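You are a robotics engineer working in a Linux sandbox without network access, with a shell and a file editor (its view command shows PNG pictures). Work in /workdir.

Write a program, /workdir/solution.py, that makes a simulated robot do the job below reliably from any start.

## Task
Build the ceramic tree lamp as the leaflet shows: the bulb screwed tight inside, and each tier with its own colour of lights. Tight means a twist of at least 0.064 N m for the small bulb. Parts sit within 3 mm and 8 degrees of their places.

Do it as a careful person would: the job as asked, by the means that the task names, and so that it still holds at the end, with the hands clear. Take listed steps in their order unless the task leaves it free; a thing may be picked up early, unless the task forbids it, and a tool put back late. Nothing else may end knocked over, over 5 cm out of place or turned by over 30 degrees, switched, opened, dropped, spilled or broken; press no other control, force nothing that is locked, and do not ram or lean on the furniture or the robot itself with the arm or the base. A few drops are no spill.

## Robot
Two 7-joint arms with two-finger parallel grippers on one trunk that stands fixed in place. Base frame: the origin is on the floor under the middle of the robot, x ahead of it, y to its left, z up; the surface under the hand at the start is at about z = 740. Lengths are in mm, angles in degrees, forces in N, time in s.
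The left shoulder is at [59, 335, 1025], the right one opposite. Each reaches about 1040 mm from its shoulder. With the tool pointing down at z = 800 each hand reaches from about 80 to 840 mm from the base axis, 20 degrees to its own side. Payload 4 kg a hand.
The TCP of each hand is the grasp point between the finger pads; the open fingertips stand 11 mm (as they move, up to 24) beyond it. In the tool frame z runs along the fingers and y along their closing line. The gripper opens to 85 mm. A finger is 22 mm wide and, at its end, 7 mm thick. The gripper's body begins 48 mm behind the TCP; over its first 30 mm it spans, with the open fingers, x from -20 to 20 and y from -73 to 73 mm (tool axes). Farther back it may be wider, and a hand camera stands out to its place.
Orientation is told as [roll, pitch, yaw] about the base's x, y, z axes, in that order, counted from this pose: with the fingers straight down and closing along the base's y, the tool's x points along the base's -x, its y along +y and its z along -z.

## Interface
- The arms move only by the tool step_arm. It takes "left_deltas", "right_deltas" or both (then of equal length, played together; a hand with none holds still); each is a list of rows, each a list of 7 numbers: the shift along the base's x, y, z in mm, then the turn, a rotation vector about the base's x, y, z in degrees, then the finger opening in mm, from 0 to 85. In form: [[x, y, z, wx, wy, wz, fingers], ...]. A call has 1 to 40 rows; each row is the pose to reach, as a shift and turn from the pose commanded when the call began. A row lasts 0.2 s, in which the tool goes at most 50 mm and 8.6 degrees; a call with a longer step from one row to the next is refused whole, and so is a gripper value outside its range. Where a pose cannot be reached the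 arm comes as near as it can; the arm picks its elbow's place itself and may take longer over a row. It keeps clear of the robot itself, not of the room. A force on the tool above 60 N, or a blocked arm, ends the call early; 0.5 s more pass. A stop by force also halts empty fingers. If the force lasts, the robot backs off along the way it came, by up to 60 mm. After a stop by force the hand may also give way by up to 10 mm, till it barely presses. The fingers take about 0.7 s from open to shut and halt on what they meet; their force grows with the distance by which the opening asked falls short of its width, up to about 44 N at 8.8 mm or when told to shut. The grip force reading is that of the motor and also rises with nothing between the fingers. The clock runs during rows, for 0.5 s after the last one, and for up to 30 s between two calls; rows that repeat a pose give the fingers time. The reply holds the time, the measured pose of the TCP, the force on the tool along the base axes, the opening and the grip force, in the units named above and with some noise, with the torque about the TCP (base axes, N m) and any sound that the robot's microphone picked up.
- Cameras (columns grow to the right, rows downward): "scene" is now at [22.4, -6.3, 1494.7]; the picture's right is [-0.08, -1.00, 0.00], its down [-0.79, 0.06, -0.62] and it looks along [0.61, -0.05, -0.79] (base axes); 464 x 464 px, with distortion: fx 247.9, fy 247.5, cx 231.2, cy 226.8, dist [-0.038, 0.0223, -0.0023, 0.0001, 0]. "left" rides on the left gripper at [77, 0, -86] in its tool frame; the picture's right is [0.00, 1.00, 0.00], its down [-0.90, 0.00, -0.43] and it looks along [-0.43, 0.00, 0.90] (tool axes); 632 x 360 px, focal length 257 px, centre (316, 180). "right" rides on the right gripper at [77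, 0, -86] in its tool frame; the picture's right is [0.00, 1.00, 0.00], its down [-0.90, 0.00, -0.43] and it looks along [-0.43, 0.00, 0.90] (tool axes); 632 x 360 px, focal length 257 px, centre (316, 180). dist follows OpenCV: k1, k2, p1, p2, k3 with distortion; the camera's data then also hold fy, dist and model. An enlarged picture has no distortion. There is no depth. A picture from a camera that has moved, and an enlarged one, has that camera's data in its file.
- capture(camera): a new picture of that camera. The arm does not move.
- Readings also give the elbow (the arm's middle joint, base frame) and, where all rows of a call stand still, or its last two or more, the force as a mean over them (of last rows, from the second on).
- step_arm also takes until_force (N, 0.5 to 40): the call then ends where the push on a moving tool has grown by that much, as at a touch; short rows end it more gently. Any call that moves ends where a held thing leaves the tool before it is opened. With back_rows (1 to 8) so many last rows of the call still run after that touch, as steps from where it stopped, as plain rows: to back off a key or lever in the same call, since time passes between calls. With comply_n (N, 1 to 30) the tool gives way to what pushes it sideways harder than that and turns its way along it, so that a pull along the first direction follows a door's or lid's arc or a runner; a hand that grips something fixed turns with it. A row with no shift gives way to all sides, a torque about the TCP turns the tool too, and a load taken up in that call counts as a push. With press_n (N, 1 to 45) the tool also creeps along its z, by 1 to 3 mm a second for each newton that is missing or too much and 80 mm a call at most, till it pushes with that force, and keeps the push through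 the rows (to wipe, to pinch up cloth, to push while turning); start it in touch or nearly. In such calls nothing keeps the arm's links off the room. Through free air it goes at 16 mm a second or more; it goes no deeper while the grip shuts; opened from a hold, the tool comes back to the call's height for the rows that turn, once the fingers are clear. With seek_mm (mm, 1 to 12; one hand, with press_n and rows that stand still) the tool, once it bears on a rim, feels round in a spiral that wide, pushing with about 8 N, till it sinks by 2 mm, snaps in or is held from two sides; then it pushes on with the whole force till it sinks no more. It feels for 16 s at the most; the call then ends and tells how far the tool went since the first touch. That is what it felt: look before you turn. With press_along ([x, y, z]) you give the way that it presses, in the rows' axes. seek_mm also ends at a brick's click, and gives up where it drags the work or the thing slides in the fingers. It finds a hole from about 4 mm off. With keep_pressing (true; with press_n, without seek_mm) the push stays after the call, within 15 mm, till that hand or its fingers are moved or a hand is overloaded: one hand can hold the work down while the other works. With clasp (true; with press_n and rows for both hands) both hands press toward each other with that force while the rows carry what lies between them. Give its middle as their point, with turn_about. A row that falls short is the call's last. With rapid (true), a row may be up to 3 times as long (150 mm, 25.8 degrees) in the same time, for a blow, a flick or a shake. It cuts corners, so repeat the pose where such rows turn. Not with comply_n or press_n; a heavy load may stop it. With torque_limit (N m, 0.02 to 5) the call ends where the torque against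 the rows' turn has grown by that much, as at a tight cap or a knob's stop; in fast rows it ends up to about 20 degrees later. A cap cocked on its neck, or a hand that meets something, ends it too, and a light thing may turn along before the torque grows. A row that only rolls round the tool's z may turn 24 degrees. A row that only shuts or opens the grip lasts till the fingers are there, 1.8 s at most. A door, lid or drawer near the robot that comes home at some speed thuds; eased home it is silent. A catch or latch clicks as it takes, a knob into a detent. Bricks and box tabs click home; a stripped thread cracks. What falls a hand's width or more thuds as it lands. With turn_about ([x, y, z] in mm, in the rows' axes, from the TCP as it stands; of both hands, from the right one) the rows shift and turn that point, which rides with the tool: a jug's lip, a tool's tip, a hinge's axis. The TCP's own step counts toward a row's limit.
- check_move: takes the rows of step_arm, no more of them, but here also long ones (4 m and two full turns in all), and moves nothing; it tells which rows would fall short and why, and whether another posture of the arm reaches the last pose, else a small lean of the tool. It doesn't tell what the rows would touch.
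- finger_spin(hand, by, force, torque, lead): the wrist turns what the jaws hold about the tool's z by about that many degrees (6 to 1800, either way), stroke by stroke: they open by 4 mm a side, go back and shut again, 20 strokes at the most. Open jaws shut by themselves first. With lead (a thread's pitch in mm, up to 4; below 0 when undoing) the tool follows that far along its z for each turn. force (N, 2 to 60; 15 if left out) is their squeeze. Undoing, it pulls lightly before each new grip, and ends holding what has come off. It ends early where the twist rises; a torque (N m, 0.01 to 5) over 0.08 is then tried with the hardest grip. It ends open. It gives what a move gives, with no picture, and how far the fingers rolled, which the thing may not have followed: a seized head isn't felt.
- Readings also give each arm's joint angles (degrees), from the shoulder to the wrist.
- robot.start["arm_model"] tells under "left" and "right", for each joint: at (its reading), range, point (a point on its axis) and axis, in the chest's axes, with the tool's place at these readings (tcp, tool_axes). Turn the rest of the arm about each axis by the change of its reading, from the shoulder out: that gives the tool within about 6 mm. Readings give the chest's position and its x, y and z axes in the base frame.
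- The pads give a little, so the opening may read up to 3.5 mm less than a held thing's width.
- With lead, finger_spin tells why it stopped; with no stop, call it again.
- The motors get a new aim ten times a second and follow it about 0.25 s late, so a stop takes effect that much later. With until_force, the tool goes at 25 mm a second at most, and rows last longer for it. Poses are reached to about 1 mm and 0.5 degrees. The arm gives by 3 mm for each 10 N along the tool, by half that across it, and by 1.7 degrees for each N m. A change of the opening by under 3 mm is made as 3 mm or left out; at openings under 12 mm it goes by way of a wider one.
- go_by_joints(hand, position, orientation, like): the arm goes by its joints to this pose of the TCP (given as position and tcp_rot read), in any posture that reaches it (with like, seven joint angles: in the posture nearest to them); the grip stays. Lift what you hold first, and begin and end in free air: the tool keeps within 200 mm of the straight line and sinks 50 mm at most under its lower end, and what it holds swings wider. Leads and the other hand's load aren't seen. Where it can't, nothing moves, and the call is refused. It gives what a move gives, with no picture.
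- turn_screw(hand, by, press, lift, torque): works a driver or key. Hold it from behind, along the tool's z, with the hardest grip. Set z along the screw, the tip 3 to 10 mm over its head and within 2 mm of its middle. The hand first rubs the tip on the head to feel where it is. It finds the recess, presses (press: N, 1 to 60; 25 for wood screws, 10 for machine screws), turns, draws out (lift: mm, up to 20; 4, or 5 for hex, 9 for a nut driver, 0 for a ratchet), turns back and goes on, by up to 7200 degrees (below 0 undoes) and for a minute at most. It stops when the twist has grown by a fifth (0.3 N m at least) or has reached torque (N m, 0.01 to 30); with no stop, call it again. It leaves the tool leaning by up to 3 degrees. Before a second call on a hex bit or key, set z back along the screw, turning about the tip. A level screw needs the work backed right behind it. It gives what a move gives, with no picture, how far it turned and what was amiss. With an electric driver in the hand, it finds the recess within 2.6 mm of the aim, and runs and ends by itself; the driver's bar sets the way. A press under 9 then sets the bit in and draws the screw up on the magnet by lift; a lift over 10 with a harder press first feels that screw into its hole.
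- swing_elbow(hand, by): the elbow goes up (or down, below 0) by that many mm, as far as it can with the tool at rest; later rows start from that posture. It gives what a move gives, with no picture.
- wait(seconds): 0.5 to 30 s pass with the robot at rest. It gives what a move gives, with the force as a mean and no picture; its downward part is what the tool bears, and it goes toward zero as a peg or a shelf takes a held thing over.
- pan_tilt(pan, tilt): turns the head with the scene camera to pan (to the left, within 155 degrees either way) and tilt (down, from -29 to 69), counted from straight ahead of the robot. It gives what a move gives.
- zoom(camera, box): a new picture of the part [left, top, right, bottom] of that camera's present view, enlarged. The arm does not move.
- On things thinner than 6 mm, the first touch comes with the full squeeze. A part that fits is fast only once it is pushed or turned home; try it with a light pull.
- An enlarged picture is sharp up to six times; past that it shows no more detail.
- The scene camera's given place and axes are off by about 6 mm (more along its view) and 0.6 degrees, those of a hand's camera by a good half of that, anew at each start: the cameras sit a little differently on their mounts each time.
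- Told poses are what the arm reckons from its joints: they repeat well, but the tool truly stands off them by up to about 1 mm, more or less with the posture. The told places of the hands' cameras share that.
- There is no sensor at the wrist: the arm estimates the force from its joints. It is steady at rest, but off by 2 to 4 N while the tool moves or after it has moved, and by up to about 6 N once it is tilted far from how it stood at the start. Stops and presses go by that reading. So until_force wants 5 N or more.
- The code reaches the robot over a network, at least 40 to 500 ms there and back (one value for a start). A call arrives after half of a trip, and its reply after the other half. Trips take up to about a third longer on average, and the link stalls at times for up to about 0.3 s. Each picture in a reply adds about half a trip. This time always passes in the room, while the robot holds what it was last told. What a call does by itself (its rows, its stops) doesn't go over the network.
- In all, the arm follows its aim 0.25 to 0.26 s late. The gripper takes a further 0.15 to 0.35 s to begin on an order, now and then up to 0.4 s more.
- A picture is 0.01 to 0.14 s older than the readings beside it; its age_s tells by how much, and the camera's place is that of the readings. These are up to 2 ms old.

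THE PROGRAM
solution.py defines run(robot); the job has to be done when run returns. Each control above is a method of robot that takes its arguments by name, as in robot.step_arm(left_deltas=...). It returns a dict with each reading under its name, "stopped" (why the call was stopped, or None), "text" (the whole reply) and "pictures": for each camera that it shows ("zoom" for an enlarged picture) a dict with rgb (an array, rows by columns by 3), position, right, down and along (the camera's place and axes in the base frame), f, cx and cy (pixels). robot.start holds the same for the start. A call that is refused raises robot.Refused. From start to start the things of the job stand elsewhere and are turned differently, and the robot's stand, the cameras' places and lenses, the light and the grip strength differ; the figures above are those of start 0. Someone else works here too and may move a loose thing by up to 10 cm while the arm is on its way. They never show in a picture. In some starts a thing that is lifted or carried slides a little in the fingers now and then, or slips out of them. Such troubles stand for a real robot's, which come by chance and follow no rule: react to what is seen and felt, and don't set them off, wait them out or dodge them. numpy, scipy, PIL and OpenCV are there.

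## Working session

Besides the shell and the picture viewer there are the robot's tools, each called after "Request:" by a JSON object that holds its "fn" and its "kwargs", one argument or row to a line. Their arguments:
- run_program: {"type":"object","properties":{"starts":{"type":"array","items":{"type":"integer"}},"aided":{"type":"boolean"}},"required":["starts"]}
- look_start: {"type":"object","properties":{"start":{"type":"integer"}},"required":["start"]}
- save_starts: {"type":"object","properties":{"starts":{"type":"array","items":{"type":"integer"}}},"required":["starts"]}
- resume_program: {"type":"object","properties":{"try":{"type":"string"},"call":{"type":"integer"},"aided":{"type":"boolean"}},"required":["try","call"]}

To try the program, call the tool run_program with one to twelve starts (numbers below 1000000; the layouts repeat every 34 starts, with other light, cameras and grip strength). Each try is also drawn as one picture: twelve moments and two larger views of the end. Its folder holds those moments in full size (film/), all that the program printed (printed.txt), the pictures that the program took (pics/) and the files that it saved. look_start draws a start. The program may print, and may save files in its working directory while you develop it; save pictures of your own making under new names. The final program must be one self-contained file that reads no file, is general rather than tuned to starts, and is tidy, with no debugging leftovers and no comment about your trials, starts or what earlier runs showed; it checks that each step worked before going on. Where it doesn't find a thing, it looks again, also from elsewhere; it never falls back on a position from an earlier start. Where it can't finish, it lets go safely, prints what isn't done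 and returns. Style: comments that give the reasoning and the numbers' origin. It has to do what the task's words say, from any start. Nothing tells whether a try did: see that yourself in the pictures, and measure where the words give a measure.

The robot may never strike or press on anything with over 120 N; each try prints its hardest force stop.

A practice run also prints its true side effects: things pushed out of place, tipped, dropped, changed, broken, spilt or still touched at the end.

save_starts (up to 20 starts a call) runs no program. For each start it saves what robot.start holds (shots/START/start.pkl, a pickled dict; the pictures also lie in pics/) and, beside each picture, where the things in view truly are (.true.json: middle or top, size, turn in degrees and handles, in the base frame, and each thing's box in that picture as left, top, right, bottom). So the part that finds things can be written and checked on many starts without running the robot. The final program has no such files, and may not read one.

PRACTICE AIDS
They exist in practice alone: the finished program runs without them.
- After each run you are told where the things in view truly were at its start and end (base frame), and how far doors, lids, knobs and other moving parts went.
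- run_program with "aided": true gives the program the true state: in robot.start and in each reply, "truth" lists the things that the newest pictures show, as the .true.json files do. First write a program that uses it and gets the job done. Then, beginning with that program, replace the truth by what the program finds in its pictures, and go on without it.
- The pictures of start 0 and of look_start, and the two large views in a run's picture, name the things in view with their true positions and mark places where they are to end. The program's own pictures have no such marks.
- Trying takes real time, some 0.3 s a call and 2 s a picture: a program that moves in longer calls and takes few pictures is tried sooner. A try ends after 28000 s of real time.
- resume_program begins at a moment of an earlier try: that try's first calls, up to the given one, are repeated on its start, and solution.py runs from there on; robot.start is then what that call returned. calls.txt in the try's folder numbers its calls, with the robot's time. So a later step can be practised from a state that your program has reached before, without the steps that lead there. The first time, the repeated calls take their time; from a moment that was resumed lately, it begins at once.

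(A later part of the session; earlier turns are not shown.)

```bash
cd /workdir; cat dev/src/c_arm.py dev/src/d_parts.py
```

```text
# ---------------------------------------------------------------- the arms

UPPER_ARM, FOREARM, HAND_LENGTH = 420.8, 314.4, 309.3       # from robot.start["arm_model"]
# The hand camera in the tool frame, as the task gives it (columns: right, down, along).
CAMERA = Frame([77, 0, -86], np.array([[0, 1, 0], [-0.9028, 0, -0.43], [-0.43, 0, 0.9028]]).T)
PICTURE = (632, 360)


def fingertips(opening):
    """How far the fingertips stand beyond the TCP: 11 when open, 24 when shut (57 mm links)."""
    return math.sqrt(57.2 ** 2 - (opening / 2 - 5.4) ** 2) - 32.5


@functools.cache
def hand_boxes(opening):
    """The hand as boxes in the tool frame, (low corner, high corner) each: from the task's figures and
    from pictures by the other hand.  The first six are the fingers' ends; the pads have round corners."""
    w, tip = opening / 2, fingertips(opening)
    finger = [(-11, 11, w, w + 7.5, tip - 37.5, tip - 2.5), (-8, 8, w, w + 7.5, tip - 6, tip),
              (-7.5, 7.5, w, w + 14, tip - 45, tip - 6), (-20, 20, w, w + 36, -48, tip - 39)]
    boxes = [box for x0, x1, y0, y1, z0, z1 in finger for box in ((x0, x1, y0, y1, z0, z1), (x0, x1, -y1, -y0, z0, z1))]
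    boxes += [(-20, 20, -min(73, w + 42), min(73, w + 42), -100, -48),      # body
              (-46, 46, -46, 46, -355, -85),                                # wrist
              (65, 97, -15, 15, -116, -76), (30, 70, -15, 15, -130, -95),   # camera and its bracket
              (35, 85, -47, 47, -200, -126), (-52, -30, -25, 25, -127, -83)]
    return np.array(boxes, float).reshape(-1, 3, 2).transpose(0, 2, 1)


def box_corners(boxes):
    return np.array([block(*box.T.ravel()) for box in boxes])


class Link:
    """The robot, with its newest readings."""

    def __init__(self, robot):
        self.robot = robot
        self.readings = dict(robot.start)

    def call(self, control, **arguments):
        reply = getattr(self.robot, control)(**arguments)
        self.readings.update(reply)
        return reply


class Arm:
    def __init__(self, link, side):
        self.link, self.side = link, side
        self.sign = 1 if side == 'left' else -1
        self.shoulder = np.array([59.0, 335.0 * self.sign, 1025.0])
        self.aim = self.pose                # rows count from the commanded pose
        self.grip = 85.0
        self.focal = link.robot.start['pictures'][side]['f']
        self.fix = Frame()                  # true camera in the told one; see calibrate()
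        self.white = None                   # the camera's colour cast, known once it is calibrated
        self.load = None                    # the thing in the fingers, with its pose in the tool frame

    def read(self, name):
        return np.array(self.link.readings[f'{self.side}_{name}'], float)

    @property
    def pose(self):
        turn = Rotation.from_euler('xyz', self.read('tcp_rot'), degrees=True).as_matrix()
        return Frame(self.read('position'), turn @ np.diag([-1.0, 1.0, -1.0]))

    @property
    def opening(self):
        return float(self.read('grip_width'))

    def outward(self, p):
        return bearing(np.asarray(p)[:2] - self.shoulder[:2])

    def elbow_for(self, wrist):
        """The elbow's highest place for this place of the wrist."""
        far, way = norm(wrist - self.shoulder), unit(wrist - self.shoulder)
        along = (UPPER_ARM ** 2 - FOREARM ** 2 + far ** 2) / (2 * far)
        height = math.sqrt(max(UPPER_ARM ** 2 - along ** 2, 1.0))
        return self.shoulder + along * way + height * unit(UP - way[2] * way)

    def slack(self, pose):
        """How far the pose is, elbow up, from the nearest limit of the arm, in degrees or
        their like; below 0 it is not to be used.  The bounds keep 10 to 20 degrees off the
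        joints' ends and off the straight wrist, where the last joints would spin."""
        wrist = pose.p - HAND_LENGTH * pose.R[:, 2]
        far = norm(wrist - self.shoulder)
        stretch = min(728 - far, (far - 275) / 2, (norm((wrist - self.shoulder)[:2]) - 150) / 2)
        if stretch < 0:
            return stretch
        forearm = unit(wrist - self.elbow_for(wrist))
        elbow_axis = heading(self.outward(wrist) + 90)
        wrist_axis = unit(np.cross(forearm, pose.R[:, 2]))
        bend = angle_between(forearm, pose.R[:, 2])
        return min(stretch, 107 - bend, bend - 12, (105 - angle_between(elbow_axis, wrist_axis)) / 2,
                   155 - angle_between(wrist_axis, -pose.R[:, 1]))

    def between(self, a, b, fineness=1):
        """Poses from a to b, a row (or a part of one) apart.  The camera never swings through the side that
        faces the shoulder, where the last joint has its ends."""
        ends = []
        for pose in (a, b):
            turn, lean = turn_and_lean(pose)
            out = self.outward(pose.p - HAND_LENGTH * pose.R[:, 2])
            ends.append(np.r_[pose.p, out + wrap(turn - out), lean])
        step = ends[1] - ends[0]
        count = max(1, math.ceil(fineness * max(norm(step[:3]) / 36, norm(step[3:]) / 7)))
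        rows = [ends[0] + step * i / count for i in range(1, count)]
        return [tool_pose(r[:3], r[3], r[4]) for r in rows] + [b]

    def rows(self, poses):
        return [[*map(float, pose.p - self.aim.p),
                 *map(float, Rotation.from_matrix(pose.R @ self.aim.R.T).as_rotvec(degrees=True)),
                 float(self.grip)] for pose in poses]

    def step(self, poses, **options):
        """One call of step_arm.  Returns why it was stopped, or None."""
        reply = self.link.call('step_arm', **{self.side + '_deltas': self.rows(poses)}, **options)
        pose = self.pose
        on_aim = norm(pose.p - poses[-1].p) < 2.5 or 'out of reach' not in reply['text']
        self.aim = poses[-1] if on_aim and not reply['stopped'] and 'press_n' not in options else pose
        return reply['stopped'] or (None if on_aim else 'out of reach')

    def follow(self, poses):
        """Runs through the poses in free air, in calls that turn by less than 140 degrees."""
        for first in range(0, len(poses), 18):
            stopped = self.step(poses[first:first + 18])
            if stopped:
                raise Trouble(f'the {self.side} arm stopped: {stopped}')

    def go(self, pose):
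        self.follow(self.between(self.aim, pose))

    def line(self, pose, row):
        """Poses on the straight way to a near pose, `row` mm apart."""
        turn = Rotation.from_matrix(pose.R @ self.aim.R.T).as_rotvec(degrees=True)
        count = min(40, max(1, math.ceil(max(norm(pose.p - self.aim.p) / row, norm(turn) / 5))))
        return [Frame(self.aim.p + (pose.p - self.aim.p) * i / count, turned(turn * i / count) @ self.aim.R)
                for i in range(1, count + 1)]

    def fingers(self, opening):
        self.grip = opening
        self.step([self.aim])

    def rest(self, seconds=0.5):
        self.link.call('wait', seconds=seconds)

    def raise_elbow(self):
        """The arm lets its elbow drift; a low one would sweep the table."""
        pose = self.pose
        sunk = self.elbow_for(pose.p - HAND_LENGTH * pose.R[:, 2])[2] - self.read('elbow')[2]
        if sunk > 60:
            self.link.call('swing_elbow', hand=self.side, by=float(sunk - 15))

    def unwind(self):
        """Turns the last joint to the middle of its range, rising clear of the table."""
        model = self.link.robot.start['arm_model'][self.side]
        turn = -model['at'][6] * np.sign(model['axis'][6][2])
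        start, count = self.aim, 24
        rise = max(0.0, TABLE + 340 - start.p[2])
        self.follow([Frame(start.p + UP * rise * min(1, i / 4), about('z', turn * i / count) @ start.R)
                     for i in range(1, count + 1)])

    def camera(self, pose=None):
        return (pose or self.pose) * CAMERA * self.fix

    def pose_to_see(self, target, distance, turn, lean):
        """The pose that has the target 15 degrees above the picture's middle, clear of the fingers."""
        R = tool_pose((0, 0, 0), turn, lean).R
        return Frame(target - R @ CAMERA(distance * unit(np.array([0, -0.27, 1.0]))), R)

    def look(self, points=None):
        """A picture, enlarged to these points as far as it stays sharp; without points, the whole view."""
        box = [0, 0, *PICTURE]
        if points is not None:
            seen = self.camera().inverse()(points)
            uv = self.focal * seen[:, :2] / np.maximum(seen[:, 2:], 1) + np.array(PICTURE) / 2
            low, high = np.clip(uv.min(0), 0, PICTURE), np.clip(uv.max(0), 0, PICTURE)
            half = np.array(PICTURE) / 2 * min(1.0, max(1 / 6, *((high - low) / PICTURE)))
            middle = np.clip((low + high) / 2, half, PICTURE - half)
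            box = [int(round(v)) for v in (*(middle - half), *(middle + half))]
        picture = self.link.call('zoom', camera=self.side, box=box)['pictures']['zoom']
        view = View(picture, self.fix, 1.0 if self.white is None else self.white)
        fingers = box_corners(hand_boxes(round(self.opening))[:8])
        view.paint(view.hidden, self.pose(fingers), 1, wider=0.012 * view.f)
        return view


# ---------------------------------------------------------------- the parts
# All sizes were measured on the parts, in pictures of the hand cameras.  A part's frame has its
# origin at the middle of its foot and z along its axis.

def lathe(*profile, x=0.0, y=0.0):
    """A round, convex piece from (height, radius) pairs."""
    return np.vstack([circle(radius, z, 20, x, y) for z, radius in profile])


def block(x0, x1, y0, y1, z0, z1):
    return np.array(list(itertools.product((x0, x1), (y0, y1), (z0, z1))), float)


def skin_of(pieces, spacing):
    """Points on the faces of convex pieces, about `spacing` apart."""
    points = []
    for piece in pieces:
        for corners in piece[ConvexHull(piece).simplices]:
            count = math.ceil(cdist(corners, corners).max() / spacing * 1.5)
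            shares = np.array([(i, j, count - i - j) for i in range(count + 1) for j in range(count + 1 - i)])
            points.append(shares @ corners / count)
    points = np.vstack([*pieces, *points])
    return points[np.unique(np.round(points / spacing), axis=0, return_index=True)[1]]


class Shape:
    """A part's colour and convex pieces.  It is held where it is `width` wide, at the height `grip`
    on its axis, with the fingertips one of `depths` beyond that point, from any of so many `sides`.
    `fallen` is how it is turned when it lies on its side."""

    def __init__(self, colour, pieces, **measures):
        self.colour, self.pieces = colour, pieces
        corners = np.vstack(pieces)
        self.height, self.radius = corners[:, 2].max(), np.hypot(*corners[:, :2].T).max()
        self.skin = skin_of(pieces, 3.5 if self.radius < 50 else 5)
        self.__dict__.update(measures)


def tier(skirt, waist, shoulder, collar, sockets, socket_yaw):
    """A tier from its outline's (height, radius) pairs.  The next part rests on the shoulder, round
    the square collar, which is 12 high.  The sockets' tops are at the (height, radius) given."""
    half, (rim, out) = collar / 2, sockets
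    sockets = np.array([out * heading(socket_yaw + 90 * i) + rim * UP for i in range(4)])
    pieces = [lathe((0, skirt), (5, skirt), waist), lathe(waist, shoulder),
              block(-half, half, -half, half, shoulder[0], shoulder[0] + 12)]
    pieces += [lathe((5, 7.5), (rim, 7.5), x=x, y=y) for x, y, _ in sockets]
    return Shape('green', pieces, shoulder=shoulder[0], sockets=sockets,
                 width=collar, grip=shoulder[0] + 9, depths=(7, 5, 3), sides=4)


def star_point(angle):
    """One of the star's five points, 12 thick; the star's middle is 33 above its foot."""
    flat = [(0, 0)] + [(r * math.sin(math.radians(angle + a)), r * math.cos(math.radians(angle + a)))
                       for r, a in ((10.5, -36), (22, 0), (10.5, 36))]
    return np.array([(x, y, 33 + z) for x, z in flat for y in (-5.8, 5.8)])


STEM = 11.0                         # length of the stems of the lights and of the star
HOLE = 2.8                          # radius of the holes for them
LIGHTS = ('red', 'yellow', 'blue')
TIERS = ('large', 'medium', 'small')
SHAPES = {
    'base': Shape('white', [lathe((0, 61), (20, 60.5), (34, 46)), block(-23, 23, -23, 23, 34, 46)], shoulder=34.0),
    'large': tier(76, (20, 52), (48, 34), 40, (20, 70), 0),
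    'medium': tier(61, (20, 40), (46, 27), 31, (20.3, 52), 45),
    'small': tier(43, (19, 25), (44, 18), 20, (21.3, 36), 0),
    'tip': Shape('green', [lathe((0, 26.5), (3, 26.5), (26, 13)), lathe((26, 13), (42, 8.5))],
                 width=24.0, grip=34, depths=(4,), sides=8),
    'star': Shape('yellow', [lathe((0, 2.3), (1, 2.5), (STEM, 2.5)), lathe((STEM, 5.7), (24, 5.7))]
                  + [star_point(72 * i) for i in range(5)], width=12.0, grip=34, depths=(8, 4), sides=2,
                  fallen=about('x', 90)),
    'bulb': Shape('white', [lathe((0, 3.5), (2.5, 6.2), (16, 6.2)),
                            lathe((16, 6.5), (23.5, 10.8), (45, 10.8), (55, 6), (58.5, 1.5))],
                  width=21.6, grip=35, depths=(8, 6, 4, 2), sides=24, fallen=about('y', -90)),
    **{colour: Shape(colour, [lathe((0, 2.3), (1, 2.5), (STEM, 2.5)),
                              lathe((10.5, 6.2), (20, 6.6), (24, 5.8), (29, 4.3), (33, 2.6), (37, 0.6))],
                     width=12.4, grip=19, depths=(5.5, 3.5, 2), sides=24, fallen=about('y', -90))
       for colour in LIGHTS},
    # The wooden tray has its origin in its top face, amid the twelve holes, and x towards the star.
    'tray': Shape(None, [block(-185, 185, -44, 44, -18, 0)]),
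}
TRAY_TOP = TABLE + 18
TRAY_HOLES = np.array([(43.0 * (i - 2.5), y, 0) for i in range(6) for y in (-21.5, 21.5)])
TRAY_BULB_HOLE = np.array([-158.0, 0, 0])
TRAY_STAR_HOLE = np.array([158.0, 0, 0])
STOCK = {kind: 4 if kind in LIGHTS else 1 for kind in SHAPES if kind != 'tray'}


class Thing:
    def __init__(self, kind, pose):
        self.kind, self.shape, self.pose = kind, SHAPES[kind], pose

    def __str__(self):
        return self.kind + (' light' if self.kind in LIGHTS else ' tier' if self.kind in TIERS else '')

    @property
    def middle(self):
        return self.pose(UP * self.shape.height / 2)

    @property
    def pieces(self):
        return [self.pose(piece) for piece in self.shape.pieces]

    @property
    def skin(self):
        return self.pose(self.shape.skin)

    @property
    def surroundings(self):
        """Points that frame the thing with some room to spare."""
        return np.vstack([self.skin + offset for offset in 8 * np.vstack([np.eye(3), -np.eye(3)])])
```

```bash
cd /workdir; cat dev/src/e_find.py dev/src/f_room.py
```

```text
# ---------------------------------------------------------------- finding things in a picture

def find_tray(view, near, half):
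    """The tray by its twelve holes.  The wide hole for the bulb tells its ends apart."""
    def wide_hole(pose):
        hole, rim = (view.sample(view.pale, pose(TRAY_BULB_HOLE + circle(r))[None]).mean() for r in (4, 14))
        return 3 * max(0.0, 1 - hole / max(rim, 1)) * view.shows(pose(TRAY_BULB_HOLE))

    pose, holes = find_pattern(view, standing((*near[:2], TRAY_TOP)), half, 3.0, TRAY_HOLES, wide_hole)
    return pose if len(holes) >= 5 else None


def find_leaflet(view):
    """The leaflet's corners (foot left, foot right, top right, top left): it is the white
    patch with the most green drawn on it, and stands on the table, leaning back."""
    white, green = view.mask('white'), view.mask('green')
    outlines, _ = cv2.findContours(white, cv2.RETR_EXTERNAL, cv2.CHAIN_APPROX_NONE)
    outlines = [o for o in outlines if cv2.contourArea(o) > 0.02 * white.size]
    if not outlines:
        return None
    points = max(outlines, key=lambda o: green[cv2.drawContours(0 * white, [o], 0, 1, cv2.FILLED) > 0].sum())
    points = np.c_[points[:, 0], np.ones(len(points))]
    sides = []
    for _ in range(4):              # the longest straight runs; other white things may touch it
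        lines = np.cross(points[::10], np.roll(points, -120, 0)[::10])
        lines /= np.maximum(np.hypot(*lines[:, :2].T), 1e-9)[:, None]
        on = np.abs(lines @ points.T) < 2.5
        run = points[on[on.sum(1).argmax()], :2]
        du, dv, u, v = cv2.fitLine(run.astype(np.float32), cv2.DIST_HUBER, 0, 0.01, 0.01)[:, 0]
        line = np.array([dv, -du, du * v - dv * u])
        sides.append((line, run.mean(0)))
        points = points[np.abs(points @ line) > 8]
    (top, _), *rest, (foot, _) = sorted(sides, key=lambda side: side[1][1])
    left, right = (line for line, _ in sorted(rest, key=lambda side: side[1][0]))
    uv = np.cross([foot, foot, top, top], [left, right, right, left])
    uv = uv[:, :2] / uv[:, 2:]
    feet = view.at_height(uv[:2], TABLE)
    along = feet[1] - feet[0]
    up = np.cross(np.cross(*view.rays(uv[[0, 3]])), np.cross(*view.rays(uv[[1, 2]])))    # where the sides meet
    normal = np.cross(along, up)
    rays = view.rays(uv)
    corners = view.camera.p + rays * ((feet[0] - view.camera.p) @ normal / (rays @ normal))[:, None]
    return corners if 200 < norm(along) < 500 and 100 < corners[2:, 2].mean() - TABLE < 450 else None


def read_colours(view, corners):
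    """The colours of the lights for the large, medium and small tier.  The leaflet has a heading
    and three rows of four steps; steps 4, 6 and 8 show the new lights in their upper half."""
    def amount(colour, step):
        row, column = divmod(step - 1, 4)
        across, down = np.meshgrid(0.02 + 0.24 * (column + np.linspace(0.1, 0.98, 80)),
                                   0.105 + 0.29 * (row + np.linspace(0, 0.6, 50)))
        points = corners[3] + across[..., None] * (corners[2] - corners[3]) + down[..., None] * (corners[0] - corners[3])
        return int(view.sample(masks[colour], points).sum())

    masks = {colour: view.mask(colour) for colour in LIGHTS}
    return max(itertools.permutations(LIGHTS), key=lambda order: sum(map(amount, order, (4, 6, 8))))


def fit_on_level(view, mask, thing):
    """Fits a part's outline by sliding and turning it on its level.  Returns the part and the overlap."""
    pose, pivot = thing.pose, thing.middle
    turns = thing.kind == 'star' or pose.tilt > 20
    pieces = thing.shape.pieces[:3] if thing.kind in TIERS else thing.shape.pieces
    if thing.kind in ('star', 'bulb', *LIGHTS) and pose.tilt < 20 and pose.p[2] > TABLE + 4:
        pieces = pieces[1:]                             # its stem or thread is in a hole

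    def pose_of(x):
        R = about('z', x[2] if turns else 0)
        return Frame(pivot + (x[0], x[1], 0) + R @ (pose.p - pivot), R @ pose.R)

    pose, overlap = fit_outline(view, mask, pieces, pose_of, np.array([15.0, 15.0, 30.0][:3 if turns else 2]))
    return Thing(thing.kind, pose), overlap


def identify(view, mask, uv, kinds, tray):
    """Which of these kinds of part shows at a pixel, and how it rests on the table or the tray.
    Returns the part and how well its outline overlaps the mask."""
    def resting(kind, R, level):
        shape = SHAPES[kind]
        foot = level - (np.vstack(shape.pieces) @ R[2]).min()
        offset = R[:, 2] * shape.height * (0.6 if kind in ('star', *LIGHTS) else 0.4 if kind in TIERS else 0.5)
        return Thing(kind, Frame(view.at_height(uv, foot + offset[2]) - offset, R))

    def trial(kind, R):
        thing = resting(kind, R, TABLE)
        over_tray = resting(kind, R, TRAY_TOP - STEM * (thing.pose.tilt < 20))
        if kind in ('star', 'bulb', *LIGHTS) and np.all(np.abs(tray.inverse()(over_tray.middle)[:2]) < (185, 40)):
            thing = over_tray
        return fit_on_level(view, mask, thing)

    upright = [trial(kind, about('z', tray.yaw * (kind == 'star'))) for kind in kinds if kind != 'bulb']
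    thing, overlap = max(upright, key=lambda fit: fit[1], default=(None, 0.0))
    if overlap < 0.85:
        fallen = [trial(kind, about('z', way) @ SHAPES[kind].fallen) for kind in kinds
                  if hasattr(SHAPES[kind], 'fallen') for way in range(0, 360, 60)]
        other, better = max(fallen, key=lambda fit: fit[1], default=(None, 0.0))
        if better > overlap + 0.08:
            return other, better
    return thing, overlap


def fit_tier(view, kind, near, within):
    """A level tier by the holes of its sockets, which are bored from the foot of a 1.2 chamfer."""
    pattern = SHAPES[kind].sockets - 1.2 * UP
    pose, holes = find_pattern(view, standing(near.p + pattern[0, 2] * UP), SHAPES[kind].radius + within, HOLE,
                               pattern, lambda pose: 1 - norm(pose.p - near.p) / within)
    if pose is None or norm(pose.p - near.p) > within:
        return None
    return standing(pose.p, near.yaw + wrap(pose.yaw - near.yaw, 90))


def fit_base(view, near, within):
    """The base by its dark socket, and its turn (but for quarter turns) by the faint edges of its square boss."""
    top = find_hole(view, standing(near.p + 46 * UP), 10.0, within)
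    if top is None:
        return None
    along, out = np.meshgrid(np.linspace(-17, 17, 35), np.arange(18, 28, 0.4))
    side = np.stack([out, along, 0 * out], -1)

    def edges(yaw):
        levels = [view.sample(view.pale, standing(top, yaw + 90 * k)(side)) for k in range(4)]
        return sum(np.abs(np.median(level[2:] - level[:-2], axis=1)).max() for level in levels)

    yaws = np.arange(-45, 45)
    scores = np.array([edges(near.yaw + yaw) for yaw in yaws])
    peak = np.maximum(scores - (scores.max() + np.median(scores)) / 2, 0)
    return standing(top - 46 * UP, near.yaw + np.angle(peak @ np.exp(4j * np.radians(yaws)), deg=True) / 4)


def fit_tip(view, near, within):
    """The tip by the hole in its white cap.  Eight lobes give its turn but for 45 degrees; the square
    recess underneath lies as the square in that hole does, which has green slivers along its sides."""
    top = find_hole(view, standing(near.p + 42 * UP), 4.0, within)
    if top is None:
        return None
    ways = circle(1, count=96)

    def wave(image, middle, radii, count):
        ring = view.sample(image, middle + ways * radii[:, None, None]).mean(0)
        return np.angle(ring @ (ways[:, :2] @ (1, 1j)) ** count, deg=True) / count

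    r, g, b = view.channels
    lobes = wave((view.mask('green') == 1).astype(np.float32), top - 39 * UP, np.linspace(22, 28, 13), 8)
    square = wave((g - r) / (g + r + 30), top - 0.5 * UP, np.linspace(2.8, 3.8, 6), 4)
    return standing(top - 42 * UP, square + wrap(lobes - square, 45))


def fit_exactly(view, thing, tray, within):
    """The pose of an upright base, tier or tip by its holes, or None.  The star, whose glossy
    outline is unsure, goes by the hole that it stands in.  Other parts keep their pose."""
    if thing.kind == 'star' and thing.pose.tilt < 20 and norm((tray(TRAY_STAR_HOLE) - thing.pose.p)[:2]) < 10:
        return standing(tray(TRAY_STAR_HOLE) - STEM * UP, thing.pose.yaw)
    if thing.kind in TIERS:
        return fit_tier(view, thing.kind, thing.pose, within)
    if thing.kind in ('base', 'tip') and thing.pose.tilt < 20:
        return (fit_base if thing.kind == 'base' else fit_tip)(view, thing.pose, within)
    return thing.pose

# ---------------------------------------------------------------- keeping clear

def clearance(pose, opening, points, load=None):
    """The least gap between the hand, with its load, and the points or the table; 25 at the most.
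    Behind the fingers' ends 6 more are kept, as the hand's shape is known less well there."""
    boxes = hand_boxes(round(opening))
    spare = np.where(np.arange(len(boxes)) < 6, 0, 6)
    lowest = (boxes * pose.R[2]).min(1).sum(1) + pose.p[2] - spare
    gaps = [25.0, lowest.min() - TABLE]
    local = pose.inverse()(points[points[:, 2] > lowest.min() - 25])
    local = local[np.all((local > (-83, -110, -390)) & (local < (128, 110, 50)), axis=1), None]
    if len(local):
        outside = np.maximum(np.maximum(boxes[:, 0] - local, local - boxes[:, 1]), 0)
        gaps.append((np.sqrt((outside ** 2).sum(2).min(0)) - spare).min())
    if load:
        held, shape = pose * load.pose, load.shape
        x, y, z = held.inverse()(points).T
        beside, beyond = np.hypot(x, y) - shape.radius, np.maximum(-z, z - shape.height)
        gaps.append(np.hypot(np.maximum(beside, 0), np.maximum(beyond, 0)).min())
        gaps.append((held(np.vstack(shape.pieces))[:, 2]).min() - TABLE)
    return min(gaps)


def forearm_gap(arm, pose, points):
    """The gap between the forearm, 55 in radius with its joints, and the points."""
    wrist = pose.p - HAND_LENGTH * pose.R[:, 2]
    forearm = arm.elbow_for(wrist) - wrist
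    near = points[points[:, 2] > wrist[2] - 120] - wrist
    along = np.clip(near @ forearm / (forearm @ forearm), 0, 1)
    return np.linalg.norm(near - along[:, None] * forearm, axis=1).min(initial=200) - 55


def is_free(arm, pose, points, gap, opening=None, load=None):
    return (arm.slack(pose) >= 0 and clearance(pose, arm.grip if opening is None else opening, points, load) >= gap
            and forearm_gap(arm, pose, points) >= 20)


def route(arm, goal, points):
    """A free way to the goal: up, across and down.  It is as low and straight as can be, so that a
    thing that slips out has not far to fall; else it bends towards the shoulder or away."""
    start = arm.aim
    gap = min(14, *(clearance(pose, arm.grip, points, arm.load) - 2 for pose in (start, goal)))
    slack = min(0, arm.slack(start), arm.slack(goal)) - 3

    def at_level(pose, z):
        return pose.shifted(UP * max(0, z - pose.p[2]))

    def is_open(a, b):
        return all(arm.slack(pose) >= slack and clearance(pose, arm.grip, points, arm.load) >= gap
                   and forearm_gap(arm, pose, points) >= 10 for pose in arm.between(a, b, 2))

    direct = arm.between(start, goal)
    turn, lean = turn_and_lean(direct[(len(direct) - 1) // 2])
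    middle = (start.p + goal.p) / 2
    inward = heading(arm.outward(middle) + 180)
    ways = itertools.product(range(0, 360, 24), (0, 70, -70, 150, -150, 240))
    for rise, detour in sorted(ways, key=lambda way: way[0] + 0.6 * abs(way[1])):
        z = min(start.p[2], goal.p[2]) + rise
        stops = [start, at_level(start, z), at_level(goal, z), goal]
        if detour:
            stops.insert(2, at_level(tool_pose(middle + detour * inward, turn, np.clip(lean, -10, 25)), z))
        legs = [(a, b) for a, b in itertools.pairwise(stops) if norm(a.p - b.p) + norm(a.R - b.R) > 1e-6]
        if all(arm.slack(stop) >= slack for stop in stops) and all(is_open(a, b) for a, b in legs):
            return [pose for a, b in legs for pose in (*arm.between(a, b), b)][:-1]
    raise NoWay(f'the {arm.side} arm has no free way')
```

```bash
cd /workdir; cat dev/src/g_bench.py
```

```text
# ---------------------------------------------------------------- the bench: what is where

class Bench:
    """The robot at its table, and what it knows of the things there."""

    def __init__(self, robot):
        self.link = Link(robot)
        self.arms = [Arm(self.link, side) for side in ('left', 'right')]
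        self.busy = None                    # the arm that is out over the table
        self.head_fix, self.head_white = Frame(), white_of(robot.start['pictures']['scene']['rgb'])
        self.centre = None                  # rough middle of the parts
        self.tray = self.leaflet = None
        self.backdrop = np.zeros((0, 3))    # points of the leaflet and of what stands behind it
        self.loose, self.tree = [], []

    def obstacles(self, *without):
        return np.vstack([self.backdrop] + [t.skin for t in (self.tray, *self.loose, *self.tree) if t not in without])

    # ---- moving

    def parking(self, arm):
        """Beside the table and out of the head's sight."""
        way = bearing(self.centre) + 50 * arm.sign
        return tool_pose(arm.shoulder + 300 * heading(way) + 55 * UP, way)

    def park(self):
        arm, self.busy = self.busy, None
        if arm:
            try:
                arm.follow(route(arm, self.parking(arm), self.obstacles()))
            except Trouble:
                self.busy = arm
                raise

    def travel(self, arm, goal):
        """Only one arm is over the table at a time, so they never meet."""
        if self.busy is not arm:
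            self.park()
            self.busy = arm
        arm.follow(route(arm, goal, self.obstacles()))
        arm.raise_elbow()

    # ---- the head's view

    def overview(self):
        """One large picture of the table, put together from nine enlarged ones, 330 wide each."""
        self.park()
        whole = View(self.link.call('capture', camera='scene')['pictures']['scene'])
        middle, side = whole.project(self.centre + 50 * UP), int(330 * whole.scale(self.centre))
        tiles = []
        for offset in itertools.product((0, -1, 1), repeat=2):
            corner = np.round(middle + (np.array(offset) - 0.5) * side).astype(int)
            box = [int(v) for v in (*(corner - 2), *(corner + side + 2))]
            tiles.append(self.link.call('zoom', camera='scene', box=box)['pictures']['zoom'])
        first, width = tiles[0], len(tiles[0]['rgb'])
        margin = int(0.9 * width)
        blank = np.zeros((width + 2 * margin, width + 2 * margin, 3), np.uint8)
        large = View(dict(first, rgb=blank, cx=first['cx'] + margin, cy=first['cy'] + margin),
                     self.head_fix, self.head_white)
        for tile in map(View, tiles[::-1]):
            ratio = large.f / tile.f
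            cv2.warpAffine(tile.rgb, np.c_[ratio * np.eye(2), large.middle - ratio * tile.middle],
                           tuple(large.size), large.rgb, borderMode=cv2.BORDER_TRANSPARENT)
        return large

    def get_ready(self):
        """Clears the arms out of the way, finds the table by the green parts, and surveys it."""
        view = View(self.link.robot.start['pictures']['scene'], white=self.head_white)
        r, g, b = view.channels
        green = view.at_height(np.argwhere((g > 1.45 * r) & (g > 1.15 * b) & (g > 25))[:, ::-1], TABLE + 25)
        green = green[np.hypot(*green[:, :2].T) < 1000]         # what is farther is out of reach
        if len(green) < 30:
            raise Trouble('no green parts are in sight')
        self.centre = green.mean(0)
        for arm in self.arms:
            arm.unwind()
            arm.go(self.parking(arm))
        self.link.call('pan_tilt', pan=bearing(self.centre),
                       tilt=math.degrees(math.atan2(view.camera.p[2] - TABLE - 60, norm(self.centre[:2]))))
        view = self.overview()
        self.take_in_fixtures(view)
        self.survey(view)
        arm = min(self.arms, key=lambda arm: norm(arm.shoulder - self.centre))
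        self.calibrate(arm)
        self.calibrate_head(view)
        self.take_in_fixtures(view)
        self.loose = []
        self.survey(view)
        feet = np.vstack([self.leaflet[:2], *self.tray.pieces, *(thing.pose.p for thing in self.loose)])
        self.table = ConvexHull(feet[:, :2]).equations

    def take_in_fixtures(self, view):
        tray, self.leaflet = find_tray(view, self.centre, 450), find_leaflet(view)
        if tray is None or self.leaflet is None:
            raise Trouble('the tray or the leaflet is not in sight')
        self.tray = Thing('tray', tray)
        self.wood = view.tint(plane_grid(tray, 36, 3)) / view.white      # a colour card for the hands' cameras
        self.colours = read_colours(view, self.leaflet)
        left, right = self.leaflet[:2]
        rear = standing((left + right) / 2, bearing(right - left))
        sheet = np.vstack([self.leaflet, self.leaflet + 10 * rear.R[:, 1]])
        # Jars stand behind the leaflet's line, partly hidden: that whole end of the table is kept clear of.
        self.backdrop = np.vstack([skin_of([sheet], 12), rear(skin_of([block(-380, 380, 50, 200, 0, 130)], 20))])

    def calibrate_head(self, view):
        """The head's camera may be 20 off at the table; the tray, as the hand measured it, sets it right."""
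        rough = find_tray(view, self.centre, 450)
        holes = [(find_hole(view, standing(rough(hole)), 3.0, 5), self.tray.pose(hole)) for hole in TRAY_HOLES]
        seen, true = np.array([pair for pair in holes if pair[0] is not None]).transpose(1, 0, 2)
        uv = view.project(seen)

        def misses(x):
            view.camera = view.told * Frame(x[:3], turned(x[3:]))
            return np.r_[(view.project(true) - uv).ravel() / 0.4, x / (5, 5, 8, 0.6, 0.6, 0.6)]

        x = least_squares(misses, np.zeros(6)).x
        self.head_fix = Frame(x[:3], turned(x[3:]))
        view.camera = view.told * self.head_fix

    def mask_for(self, view, colour, thing=None):
        """The colour's mask, unknown where the leaflet, other known parts of that
        colour, or parts in front of the thing may be what the picture shows."""
        mask = view.mask(colour)
        if colour == 'green':           # glints and the white sockets belong to the green parts
            closed = cv2.morphologyEx(np.uint8(mask == 1), cv2.MORPH_CLOSE, np.ones((5, 5), np.uint8))
            mask[(filled(closed) > 0) & (mask == 0)] = 1
        view.paint(mask, [self.leaflet], UNKNOWN, wider=0.01 * view.f)
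        for other in (*self.loose, *self.tree):
            if other is thing or (other.middle - view.camera.p) @ view.camera.R[:, 2] < 40:
                continue
            alike = other.shape.colour == colour or (colour == 'white' and other.shape.colour == 'green')
            if alike or (thing and norm(other.middle - view.camera.p) < norm(thing.middle - view.camera.p)):
                cover = np.zeros_like(mask)
                view.paint(cover, other.pieces, 1, wider=3 * alike * view.scale(other.middle))
                mask[(cover > 0) & (alike | (mask == 0))] = UNKNOWN
        return mask

    def is_gone(self, view, thing):
        """Whether the picture plainly shows that the thing is not where it was."""
        outline = np.zeros_like(view.hidden)
        view.paint(outline, thing.pieces, 1)
        if not outline.any() or view.shows(thing.skin).mean() < 0.6:
            return False
        seen = self.mask_for(view, thing.shape.colour, thing)[outline > 0]
        return np.mean(seen == 0) > 0.45

    def survey(self, view):
        """Brings the list of loose parts up to date with a picture.  Parts that are not where they
        were are struck off, and patches of colour that no known part explains are looked into."""
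        self.loose = [thing for thing in self.loose if not self.is_gone(view, thing)]
        fresh = []
        for colour in ('green', 'white', *LIGHTS):
            kinds = [kind for kind in STOCK if SHAPES[kind].colour == colour and self.due(kind)]
            mask, found = self.mask_for(view, colour), []
            for blob in blobs(np.uint8(mask == 1), 20) if kinds else ():
                middle = view.at_height(blob.mean(0), TABLE + 20)
                area = len(blob) / view.scale(middle) ** 2
                x, y, _ = self.tray.pose.inverse()(middle)
                if {'green': 700, 'white': 350}.get(colour, 70) < area < 25000 and abs(x) < 450 and -200 < y < 380:
                    fitting = [kind for kind in kinds if 0.3 < area / (SHAPES[kind].radius * SHAPES[kind].height) < 7]
                    alone = np.where(mask == UNKNOWN, mask, 0)
                    alone[blob[:, 1], blob[:, 0]] = 1
                    thing, overlap = identify(view, alone, blob.mean(0), fitting, self.tray.pose)
                    if overlap > (0.4 if overlap and thing.kind == 'star' else 0.55) and view.shows(thing.skin).mean() > 0.7:
                        found.append((overlap, thing))
            for overlap, thing in sorted(found, key=lambda fit: -fit[0]):
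                thing.pose = fit_exactly(view, thing, self.tray.pose, 15) or thing.pose
                same = [other for other in self.loose if other.kind == thing.kind]
                if len(same) >= self.due(thing.kind):
                    # One too many: it has been moved here from a place out of view.
                    unseen = [other for other in same if other not in fresh and not view.shows(other.middle)]
                    if not unseen or overlap < 0.75:
                        continue
                    self.loose.remove(min(unseen, key=lambda other: norm(other.middle - thing.middle)))
                self.loose.append(thing)
                fresh.append(thing)

    def due(self, kind):
        """How many parts of this kind must lie about."""
        return STOCK[kind] - sum(t.kind == kind for t in (*self.tree, *(arm.load for arm in self.arms if arm.load)))

    # ---- the hands' cameras

    def calibrate(self, arm):
        """Finds where the hand's camera truly sits, by looking at the tray's holes from several sides."""
        target = self.tray.pose.p
        out, points = arm.outward(target), self.obstacles()
        sightings = []
        for distance, turn, lean in CALIBRATION_VIEWS:
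            turn = wrap(self.tray.pose.yaw + 90 - out) if turn is None else turn
            poses = (arm.pose_to_see(target, distance + back, out + turn * share, lean)
                     for share in (1, 0.8, 0.6) for back in (0, 30, 60))
            pose = next((pose for pose in poses if is_free(arm, pose, points, 25)), None)
            if pose is None:
                continue
            self.travel(arm, pose)
            arm.rest()
            if arm.white is None:
                view = arm.look()
                self.tray.pose = find_tray(view, target, 220) or self.tray.pose
                arm.white = view.tint(plane_grid(self.tray.pose, 36, 3)) / self.wood
            view = arm.look(self.tray.pose(TRAY_HOLES * 1.15))
            for number, hole in enumerate(self.tray.pose(TRAY_HOLES)):
                found = find_hole(view, standing(hole), 3.0, 12)
                if found is not None:
                    sightings.append((view, number, view.project(found)))
        if len({view for view, _, _ in sightings}) < 3:
            raise Trouble(f'the {arm.side} camera could not be calibrated')
        first = self.tray.pose

        def misses(x):
            fix, tray = Frame(x[:3], turned(x[3:6])), standing(first.p + x[6:9], first.yaw + x[9])
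            for view, _, _ in sightings:
                view.camera = view.told * fix
            off = [(view.project(tray(TRAY_HOLES[k])) - uv) / view.scale(tray.p) for view, k, uv in sightings]
            return np.r_[np.ravel(off) / 0.5, x[:6] / (3, 3, 5, 0.4, 0.4, 0.4)]

        x = least_squares(misses, np.zeros(10), loss='soft_l1').x
        arm.fix, self.tray.pose = Frame(x[:3], turned(x[3:6])), standing(first.p + x[6:9], first.yaw + x[9])
        print('calibration', arm.side, x.round(2), self.tray.pose.p.round(2), len(sightings), np.std(misses(x)[:-6]) * 0.5)


# Distance from the tray, turn from the arm's outward way, and lean: a wide spread of all three.
# The first view has the whole tray across the picture.
CALIBRATION_VIEWS = ((290, None, 15), (200, -110, 0), (190, -45, 25), (160, 0, -5), (200, 0, 40), (190, 45, 25), (200, 110, 0))
```

```bash
cd /workdir; cat dev/src/h_plan.py dev/src/i_hands.py; cat dev/dbg.py dev/v.py
```

```text
# ---------------------------------------------------------------- choosing grips and views

Plan = collections.namedtuple('Plan', 'cost arm thing grasp width spread goal')
LEANS = (0, 8, -8, 16, -16, 24, -24, 32, -32, 40, 48, 56)
STANDOFF = 45.0                     # the hand looks at a part from this far back along its fingers
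SPREADS = (16.0, 8.0)               # the fingers come down this much wider than the part, if there is room
RELEASE = 9.0                       # and let go by opening this much


def grasps(thing, lean):
    """The hand's poses that hold the part with this lean, each with the width held and a cost for
    being shallower than the best.  A lying bulb can also be taken by its ends, out of a tight place."""
    pose, shape = thing.pose, thing.shape
    if pose.tilt < 20:
        ways = [(pose.yaw + 360 * side / shape.sides, shape.grip, shape.width, 0) for side in range(shape.sides)]
    else:
        along = bearing(pose.R[:, 2])
        ways = [(along + turn, shape.grip, shape.width, 0) for turn in (0, 180)]
        if thing.kind == 'bulb':
            ways += [(along + turn, shape.height / 2, shape.height, 3) for turn in (90, 270)]
    for (turn, height, width, cost), depth in itertools.product(ways, shape.depths):
        hand = tool_pose(pose(height * UP), turn, lean)
        yield hand.shifted(hand.R[:, 2] * (depth - fingertips(width))), width, cost + (shape.depths[0] - depth) / 3


def strain(arm, poses, opening, points):
    """0 where the arm has ample reach and room in all these poses, more where either gets short."""
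    slack = min(arm.slack(pose) for pose in poses)
    if slack < 0:
        return math.inf
    gap = math.inf
    for pose in poses:
        gap = min(gap, clearance(pose, opening, points), forearm_gap(arm, pose, points) - 15)
        if gap < 1:
            return math.inf
    return max(0, 12 - slack) / 6 + max(0, 6 - gap) / 2


def in_sight(eye, targets, points):
    """Whether none of the points lies on the lines of sight to the targets, but for their last 12."""
    for target in np.atleast_2d(targets):
        way = unit(eye - target)
        along = (points - target) @ way
        between = (along > 12) & (along < norm(eye - target))
        if (np.linalg.norm(points[between] - target - along[between, None] * way, axis=1) < 5).any():
            return False
    return True


def plan_move(arms, thing, goals, rise, points, limit=math.inf, known=None):
    """The cheapest way, or None, for one hand to take the part and set it down in one of the goal
    poses, coming straight down by `rise`.  `arms` holds each arm with a cost for using it."""
    best, around = Plan(limit, *[None] * 6), np.vstack([points, thing.skin])
    known = {} if known is None else known

    def at_goal(arm, place, width, goal):
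        key = (arm.side, *np.round(place.p, 1), *np.round(place.R[:, 0], 2))
        if key not in known:
            lean = turn_and_lean(place)[1]
            poses = [place, place.shifted(UP * rise), place.shifted(-STANDOFF * place.R[:, 2])]
            known[key] = math.inf if abs(place.R[2, 1]) > 0.05 or abs(lean) > 85 else strain(
                arm, poses, width + RELEASE, points)
            if known[key] < math.inf:
                known[key] += abs(lean) / 16 + 2 * (thing.kind in LIGHTS and not in_sight(
                    arm.camera(poses[1]).p, goal.p + STEM * UP, points))
        return known[key]

    for lean, (arm, fee) in itertools.product(LEANS, arms):
        for grasp, width, cost in grasps(thing, lean):
            cost += fee + abs(lean) / 16 + abs(wrap(turn_and_lean(grasp)[0] - arm.outward(grasp.p))) / 300
            if cost >= best.cost:
                continue
            back = -STANDOFF * grasp.R[:, 2]
            poses = [grasp, grasp.shifted(back / 2), grasp.shifted(back), grasp.shifted(30 * UP)]
            for rank, spread in enumerate(SPREADS):
                tight = 1.5 * rank + strain(arm, poses, width + spread, points)
                if tight < 2.5:
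                    break
            cost += tight
            if cost >= best.cost or clearance(grasp, width + 5, around) < 1:
                continue
            hand = thing.pose.inverse() * grasp
            for goal in goals:
                total = cost + at_goal(arm, goal * hand, width, goal)
                if total < best.cost:
                    best = Plan(total, arm, thing, grasp, width, spread, goal)
    return best if best.arm else None


def vantages(arm, targets, points, distance):
    """Poses from which the hand's camera sees the targets from above, the best first.  A load stays
    as upright as it is; it fills the middle of the picture, so the targets must then show beside it."""
    middle = np.mean(targets, axis=0)
    turn, lean = turn_and_lean(arm.aim)
    options = []
    for swing, tip, far, (u, v) in itertools.product(
            range(-150, 180, 30), [lean] if arm.load else (8, 22, 36), (1, 1.3, 1.7),
            [(0, -0.3), (0, -0.55)] + [(-0.75, -0.35), (0.75, -0.35)] * bool(arm.load)):
        R = tool_pose(middle, turn + swing, tip).R
        pose = Frame(middle - R @ CAMERA(far * distance * unit(np.array([u, v, 1.0]))), R)
        steep = angle_between(arm.camera(pose).p - middle, UP)
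        options.append((abs(swing) / 90 + 4 * far + max(0, steep - 15) / 8 + norm(pose.p - arm.aim.p) / 300, pose))
    for _, pose in sorted(options, key=lambda option: option[0]):
        if is_free(arm, pose, points, 16, load=arm.load):
            camera = arm.camera(pose)
            seen = camera.inverse()(targets)
            screen = np.vstack([points, (pose * arm.load.pose)(arm.load.shape.skin)]) if arm.load else points
            if np.all(np.abs(seen[:, :2] / seen[:, 2:]) < (1.15, 0.66)) and in_sight(camera.p, targets, screen):
                yield pose

# ---------------------------------------------------------------- taking parts

class Worker(Bench):
    def ready_arms(self):
        """Each arm with a cost for using it: changing arms and calibrating a camera take time."""
        return [(arm, 0.7 * (arm is not self.busy) + 1.5 * (arm.white is None)) for arm in self.arms]

    def look_at(self, arm, targets, frame=None, distance=170.0, skip=0):
        """Goes where the targets are in view and takes a picture that shows the points `frame`."""
        if arm.white is None:
            self.calibrate(arm)
        for pose in itertools.islice(vantages(arm, targets, self.obstacles(), distance), 3 * skip, 3 * skip + 4):
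            try:
                self.travel(arm, pose)
            except NoWay:
                continue
            arm.rest()
            return arm.look(targets if frame is None else frame)
        raise NoWay(f'the {arm.side} hand finds no place to look from')

    def measure(self, arm, thing):
        """Looks round from where the hand is, then closely at the part.  Tells whether that is still there."""
        arm.rest()
        view = arm.look()
        self.survey(view)
        if thing not in self.loose:
            return False
        for other in self.loose:
            if other.kind in LIGHTS and norm(other.middle - thing.middle) < 120:
                self.refit(view, other)
        return self.refit(arm.look(thing.surroundings), thing, True)

    def refit(self, view, thing, loud=False):
        fitted, overlap = fit_on_level(view, self.mask_for(view, thing.shape.colour, thing), thing)
        exact = fit_exactly(view, fitted, self.tray.pose, 10)
        if loud: print('  refit', thing, round(overlap, 2), None if exact is None else ((exact.p - thing.pose.p).round(1), round(wrap(exact.yaw - thing.pose.yaw), 1)), (fitted.pose.p - thing.pose.p).round(1))
        if overlap < (0.4 if thing.kind == 'star' else 0.65) or view.shows(thing.middle) == 0:
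            return False
        thing.pose = exact or fitted.pose
        return True

    def take(self, plan):
        """Goes to the part, measures it and takes it.  Tells whether the hand then holds it."""
        arm, thing = plan.arm, plan.thing
        hand = thing.pose.inverse() * plan.grasp
        if arm.white is None:
            self.calibrate(arm)
        arm.grip = plan.width + plan.spread
        self.travel(arm, plan.grasp.shifted(-STANDOFF * plan.grasp.R[:, 2]))
        if not self.measure(arm, thing):
            return False
        grasp = thing.pose * hand
        back = -grasp.R[:, 2]
        if norm(grasp.p - plan.grasp.p) > 12 or norm(grasp.R - plan.grasp.R) > 0.3 or strain(
                arm, [grasp, grasp.shifted(20 * back)], arm.grip, self.obstacles(thing)) == math.inf:
            return False
        print('take', thing, arm.side, round(plan.cost, 1), np.round(turn_and_lean(grasp)), grasp.p.round(1))
        arm.follow(arm.line(grasp.shifted(0.8 * STANDOFF * back), 10))
        if arm.step(arm.line(grasp.shifted(8 * back), 5) + [grasp.shifted(k * back) for k in (5, 2.5, 0)], until_force=10):
            arm.follow(arm.line(arm.aim.shifted(STANDOFF * back), 12))
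            return False
        arm.fingers(0.0)
        print('  gripped', arm.opening, arm.read('grasp_force'), (arm.pose.p - grasp.p).round(1), arm.read('ft_force'))
        self.loose.remove(thing)
        arm.load = Thing(thing.kind, arm.pose.inverse() * thing.pose)
        self.hook('gripped', arm)
        arm.step(arm.line(arm.aim.shifted(30 * UP), 8))
        print('  lifted', arm.opening, self.link.readings['stopped'])
        return True

    def free_spots(self, thing):
        """Bare places on the table, the roomiest first.  Between the parts there is surely table."""
        points = self.obstacles(thing)
        points = points[points[:, 2] < TABLE + 80]
        grid = plane_grid(Frame(self.tray.pose((0, 120, TABLE - TRAY_TOP)), self.tray.pose.R), 300, 12).reshape(-1, 3)
        inside = np.all(grid[:, :2] @ self.table[:, :2].T + self.table[:, 2] < -15, axis=1)
        grid = grid[inside]
        room = KDTree(points[:, :2]).query(grid[:, :2])[0]
        far = np.min([np.linalg.norm(grid - arm.shoulder, axis=1) for arm in self.arms], axis=0)
        merit = np.minimum(room, 90) - 0.15 * np.abs(far - 560)
        spots = []
        for i in np.argsort(-merit):
            if room[i] > max(thing.shape.radius, thing.shape.height / 2) + 12 and all(norm(grid[i] - s) > 60 for s in spots):
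                spots.append(grid[i])
        return spots[:5]

    def stopovers(self, thing, goals, rise):
        """Poses on the table, resting as it does now, from which the part could be brought to a goal."""
        points, found, known = self.obstacles(thing), [], {}
        height = thing.middle[2] - thing.skin[:, 2].min()
        for spot in self.free_spots(thing):
            for yaw in range(0, 360, 20) if thing.pose.tilt > 20 else (0,) if thing.kind in LIGHTS else (0, 30, 60):
                R = about('z', yaw) @ thing.pose.R
                there = Thing(thing.kind, Frame(spot + height * UP - R[:, 2] * thing.shape.height / 2, R))
                limit = min((cost for cost, _ in found), default=math.inf) + 1.5
                onward = plan_move(self.ready_arms(), there, goals, rise, points, limit, known)
                if onward:
                    found.append((onward.cost, there.pose))
        return sorted(found, key=lambda option: option[0])

# ---- DEV helpers
import sys,pickle
np.set_printoptions(precision=1,suppress=True,linewidth=200)
def dump(v):
    return dict(rgb=v.rgb,position=v.told.p,right=v.told.R[:,0],down=v.told.R[:,1],along=v.told.R[:,2],f=v.f,cx=v.middle[0]+.5,cy=v.middle[1]+.5)
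def truth(B,name):
    T=B.link.readings.get('truth') or []; T=T['things'] if isinstance(T,dict) else T
    return [{k:t[k] for k in ('centre','yaw','tilt','foot_top_z') if k in t} for t in T if name in t['name']]
def head(B,p,half=70):
    w=View(B.link.call('capture',camera='scene')['pictures']['scene'],B.head_fix); m=w.project(p); s=max(39,half*w.scale(p))
    return View(B.link.call('zoom',camera='scene',box=[int(x) for x in (*(m-s),*(m+s))])['pictures']['zoom'],B.head_fix,B.head_white)
def save(name,v):
    cv2.imwrite(name+'.png',v.rgb[:,:,::-1])
def txt(B):
    return ' | '.join(l for l in B.link.readings['text'].split('\n') if not any(k in l for k in ('joint angles','elbow:','chest','head pan','truth')))
import sys,pickle,json,glob; sys.path.insert(0,'/workdir/dev')
from PIL import Image
for _f in sorted(glob.glob('/workdir/dev/src/*.py')): exec(compile(open(_f).read(),_f,'exec'))
np.set_printoptions(precision=2,suppress=True,linewidth=200)
def load(f,fix=None):
    p=json.load(open(f.replace('.png','.json'))); p['rgb']=np.array(Image.open(f).convert('RGB')); return View(p,fix or Frame())
def show(ims,cols=3,w=None,out='/workdir/dev/z.png'):
    a=[]
    for x in ims:
        x=np.asarray(x)
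        if x.dtype!=np.uint8: x=(np.clip(x,0,1)*255).astype(np.uint8) if x.max()<=1.5 else np.clip(x,0,255).astype(np.uint8)
        x=Image.fromarray(x).convert('RGB')
        a.append(x.resize((w,int(x.height*w/x.width)),Image.LANCZOS) if w else x)
    w=max(x.width for x in a); h=max(x.height for x in a); W=Image.new('RGB',(w*min(cols,len(a)),h*((len(a)+cols-1)//cols)))
    for i,x in enumerate(a): W.paste(x,((i%cols)*w,(i//cols)*h))
    W.save(out)
def overlay(v,pieces,im=None,col=(255,0,255)):
    im=v.rgb.copy() if im is None else im
    for pc in pieces: cv2.polylines(im,[cv2.convexHull((v.project(pc)*16).astype(np.int32))],True,col,1,cv2.LINE_AA,4)
    return im
def offline(view,white=None):
    B=Bench.__new__(Bench); B.loose=[];B.tree=[];B.arms=[]; B.centre=view.at_height(view.size/2,790); view.white=white_of(view.rgb) if white is None else white; B.take_in_fixtures(view); return B
class FakeArm(Arm):
    def __init__(s,side):
        s.side=side; s.sign=1 if side=='left' else -1; s.shoulder=np.array([59.,335*s.sign,1025]); s.fix=Frame(); s.grip=40; s.load=None; s.white=1
def offline(view,white=None):
    B=Worker.__new__(Worker); B.loose=[];B.tree=[];B.arms=[FakeArm('left'),FakeArm('right')]; B.busy=None; B.centre=view.at_height(view.size/2,790); view.white=white_of(view.rgb) if white is None else white; B.take_in_fixtures(view); B.survey(view)
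    B.table=ConvexHull(np.vstack([B.leaflet[:2],*B.tray.pieces,*(t.pose.p for t in B.loose)])[:,:2]).equations; return B
def dplan(p):
    if p is None: return 'NONE'
    pl=p.goal*(p.thing.pose.inverse()*p.grasp); a=turn_and_lean(p.grasp); b=turn_and_lean(pl); return f"{p.thing.kind[:3]}:{p.arm.side[0]}{p.cost:.1f} w{p.width:.0f}+{p.spread:.0f} t{wrap(a[0]-p.arm.outward(p.grasp.p)):.0f} l{a[1]:.0f} > t{wrap(b[0]-p.arm.outward(pl.p)):.0f} l{b[1]:.0f}"
def layout(s):
    d=pickle.load(open(f'/workdir/dev/lay{s}.pkl','rb')); B=Worker.__new__(Worker); B.tree=[]; B.arms=[FakeArm('left'),FakeArm('right')]; B.busy=None
    B.loose=[Thing(k,Frame(p,R)) for k,p,R in d['loose']]; B.tray=Thing('tray',Frame(*d['tray'])); B.leaflet,B.backdrop,B.table,B.centre=d['leaflet'],d['backdrop'],d['table'],d['centre']; return B
def records(run):
    for d in pickle.load(open(f'/workdir/runs/{run}/data.pkl','rb')):
        v=View(d['view'],Frame(*d['fix']),d['white']); v.tag=d['tag']; v.hand=Frame(*d['hand']); v.opening=d['opening']
        v.load=d['load'] and Thing(d['load'][0],Frame(*d['load'][1:])); v.held=v.load and Thing(v.load.kind,v.hand*v.load.pose); v.tree=[Thing(k,Frame(p,R)) for k,p,R in d['tree']]
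        v.paint(v.hidden,v.hand(box_corners(hand_boxes(round(v.opening))[:8])),1,wider=0.012*v.f)
        yield v
def crop(v,im,pts,size=(200,300)):
    uv=v.project(pts); m=(uv.min(0)+uv.max(0))/2; s=size[1]/np.ptp(uv[:,1])
    return cv2.warpAffine(im,np.array([[s,0,size[0]/2-s*m[0]],[0,s,size[1]/2-s*m[1]]]),size)
```

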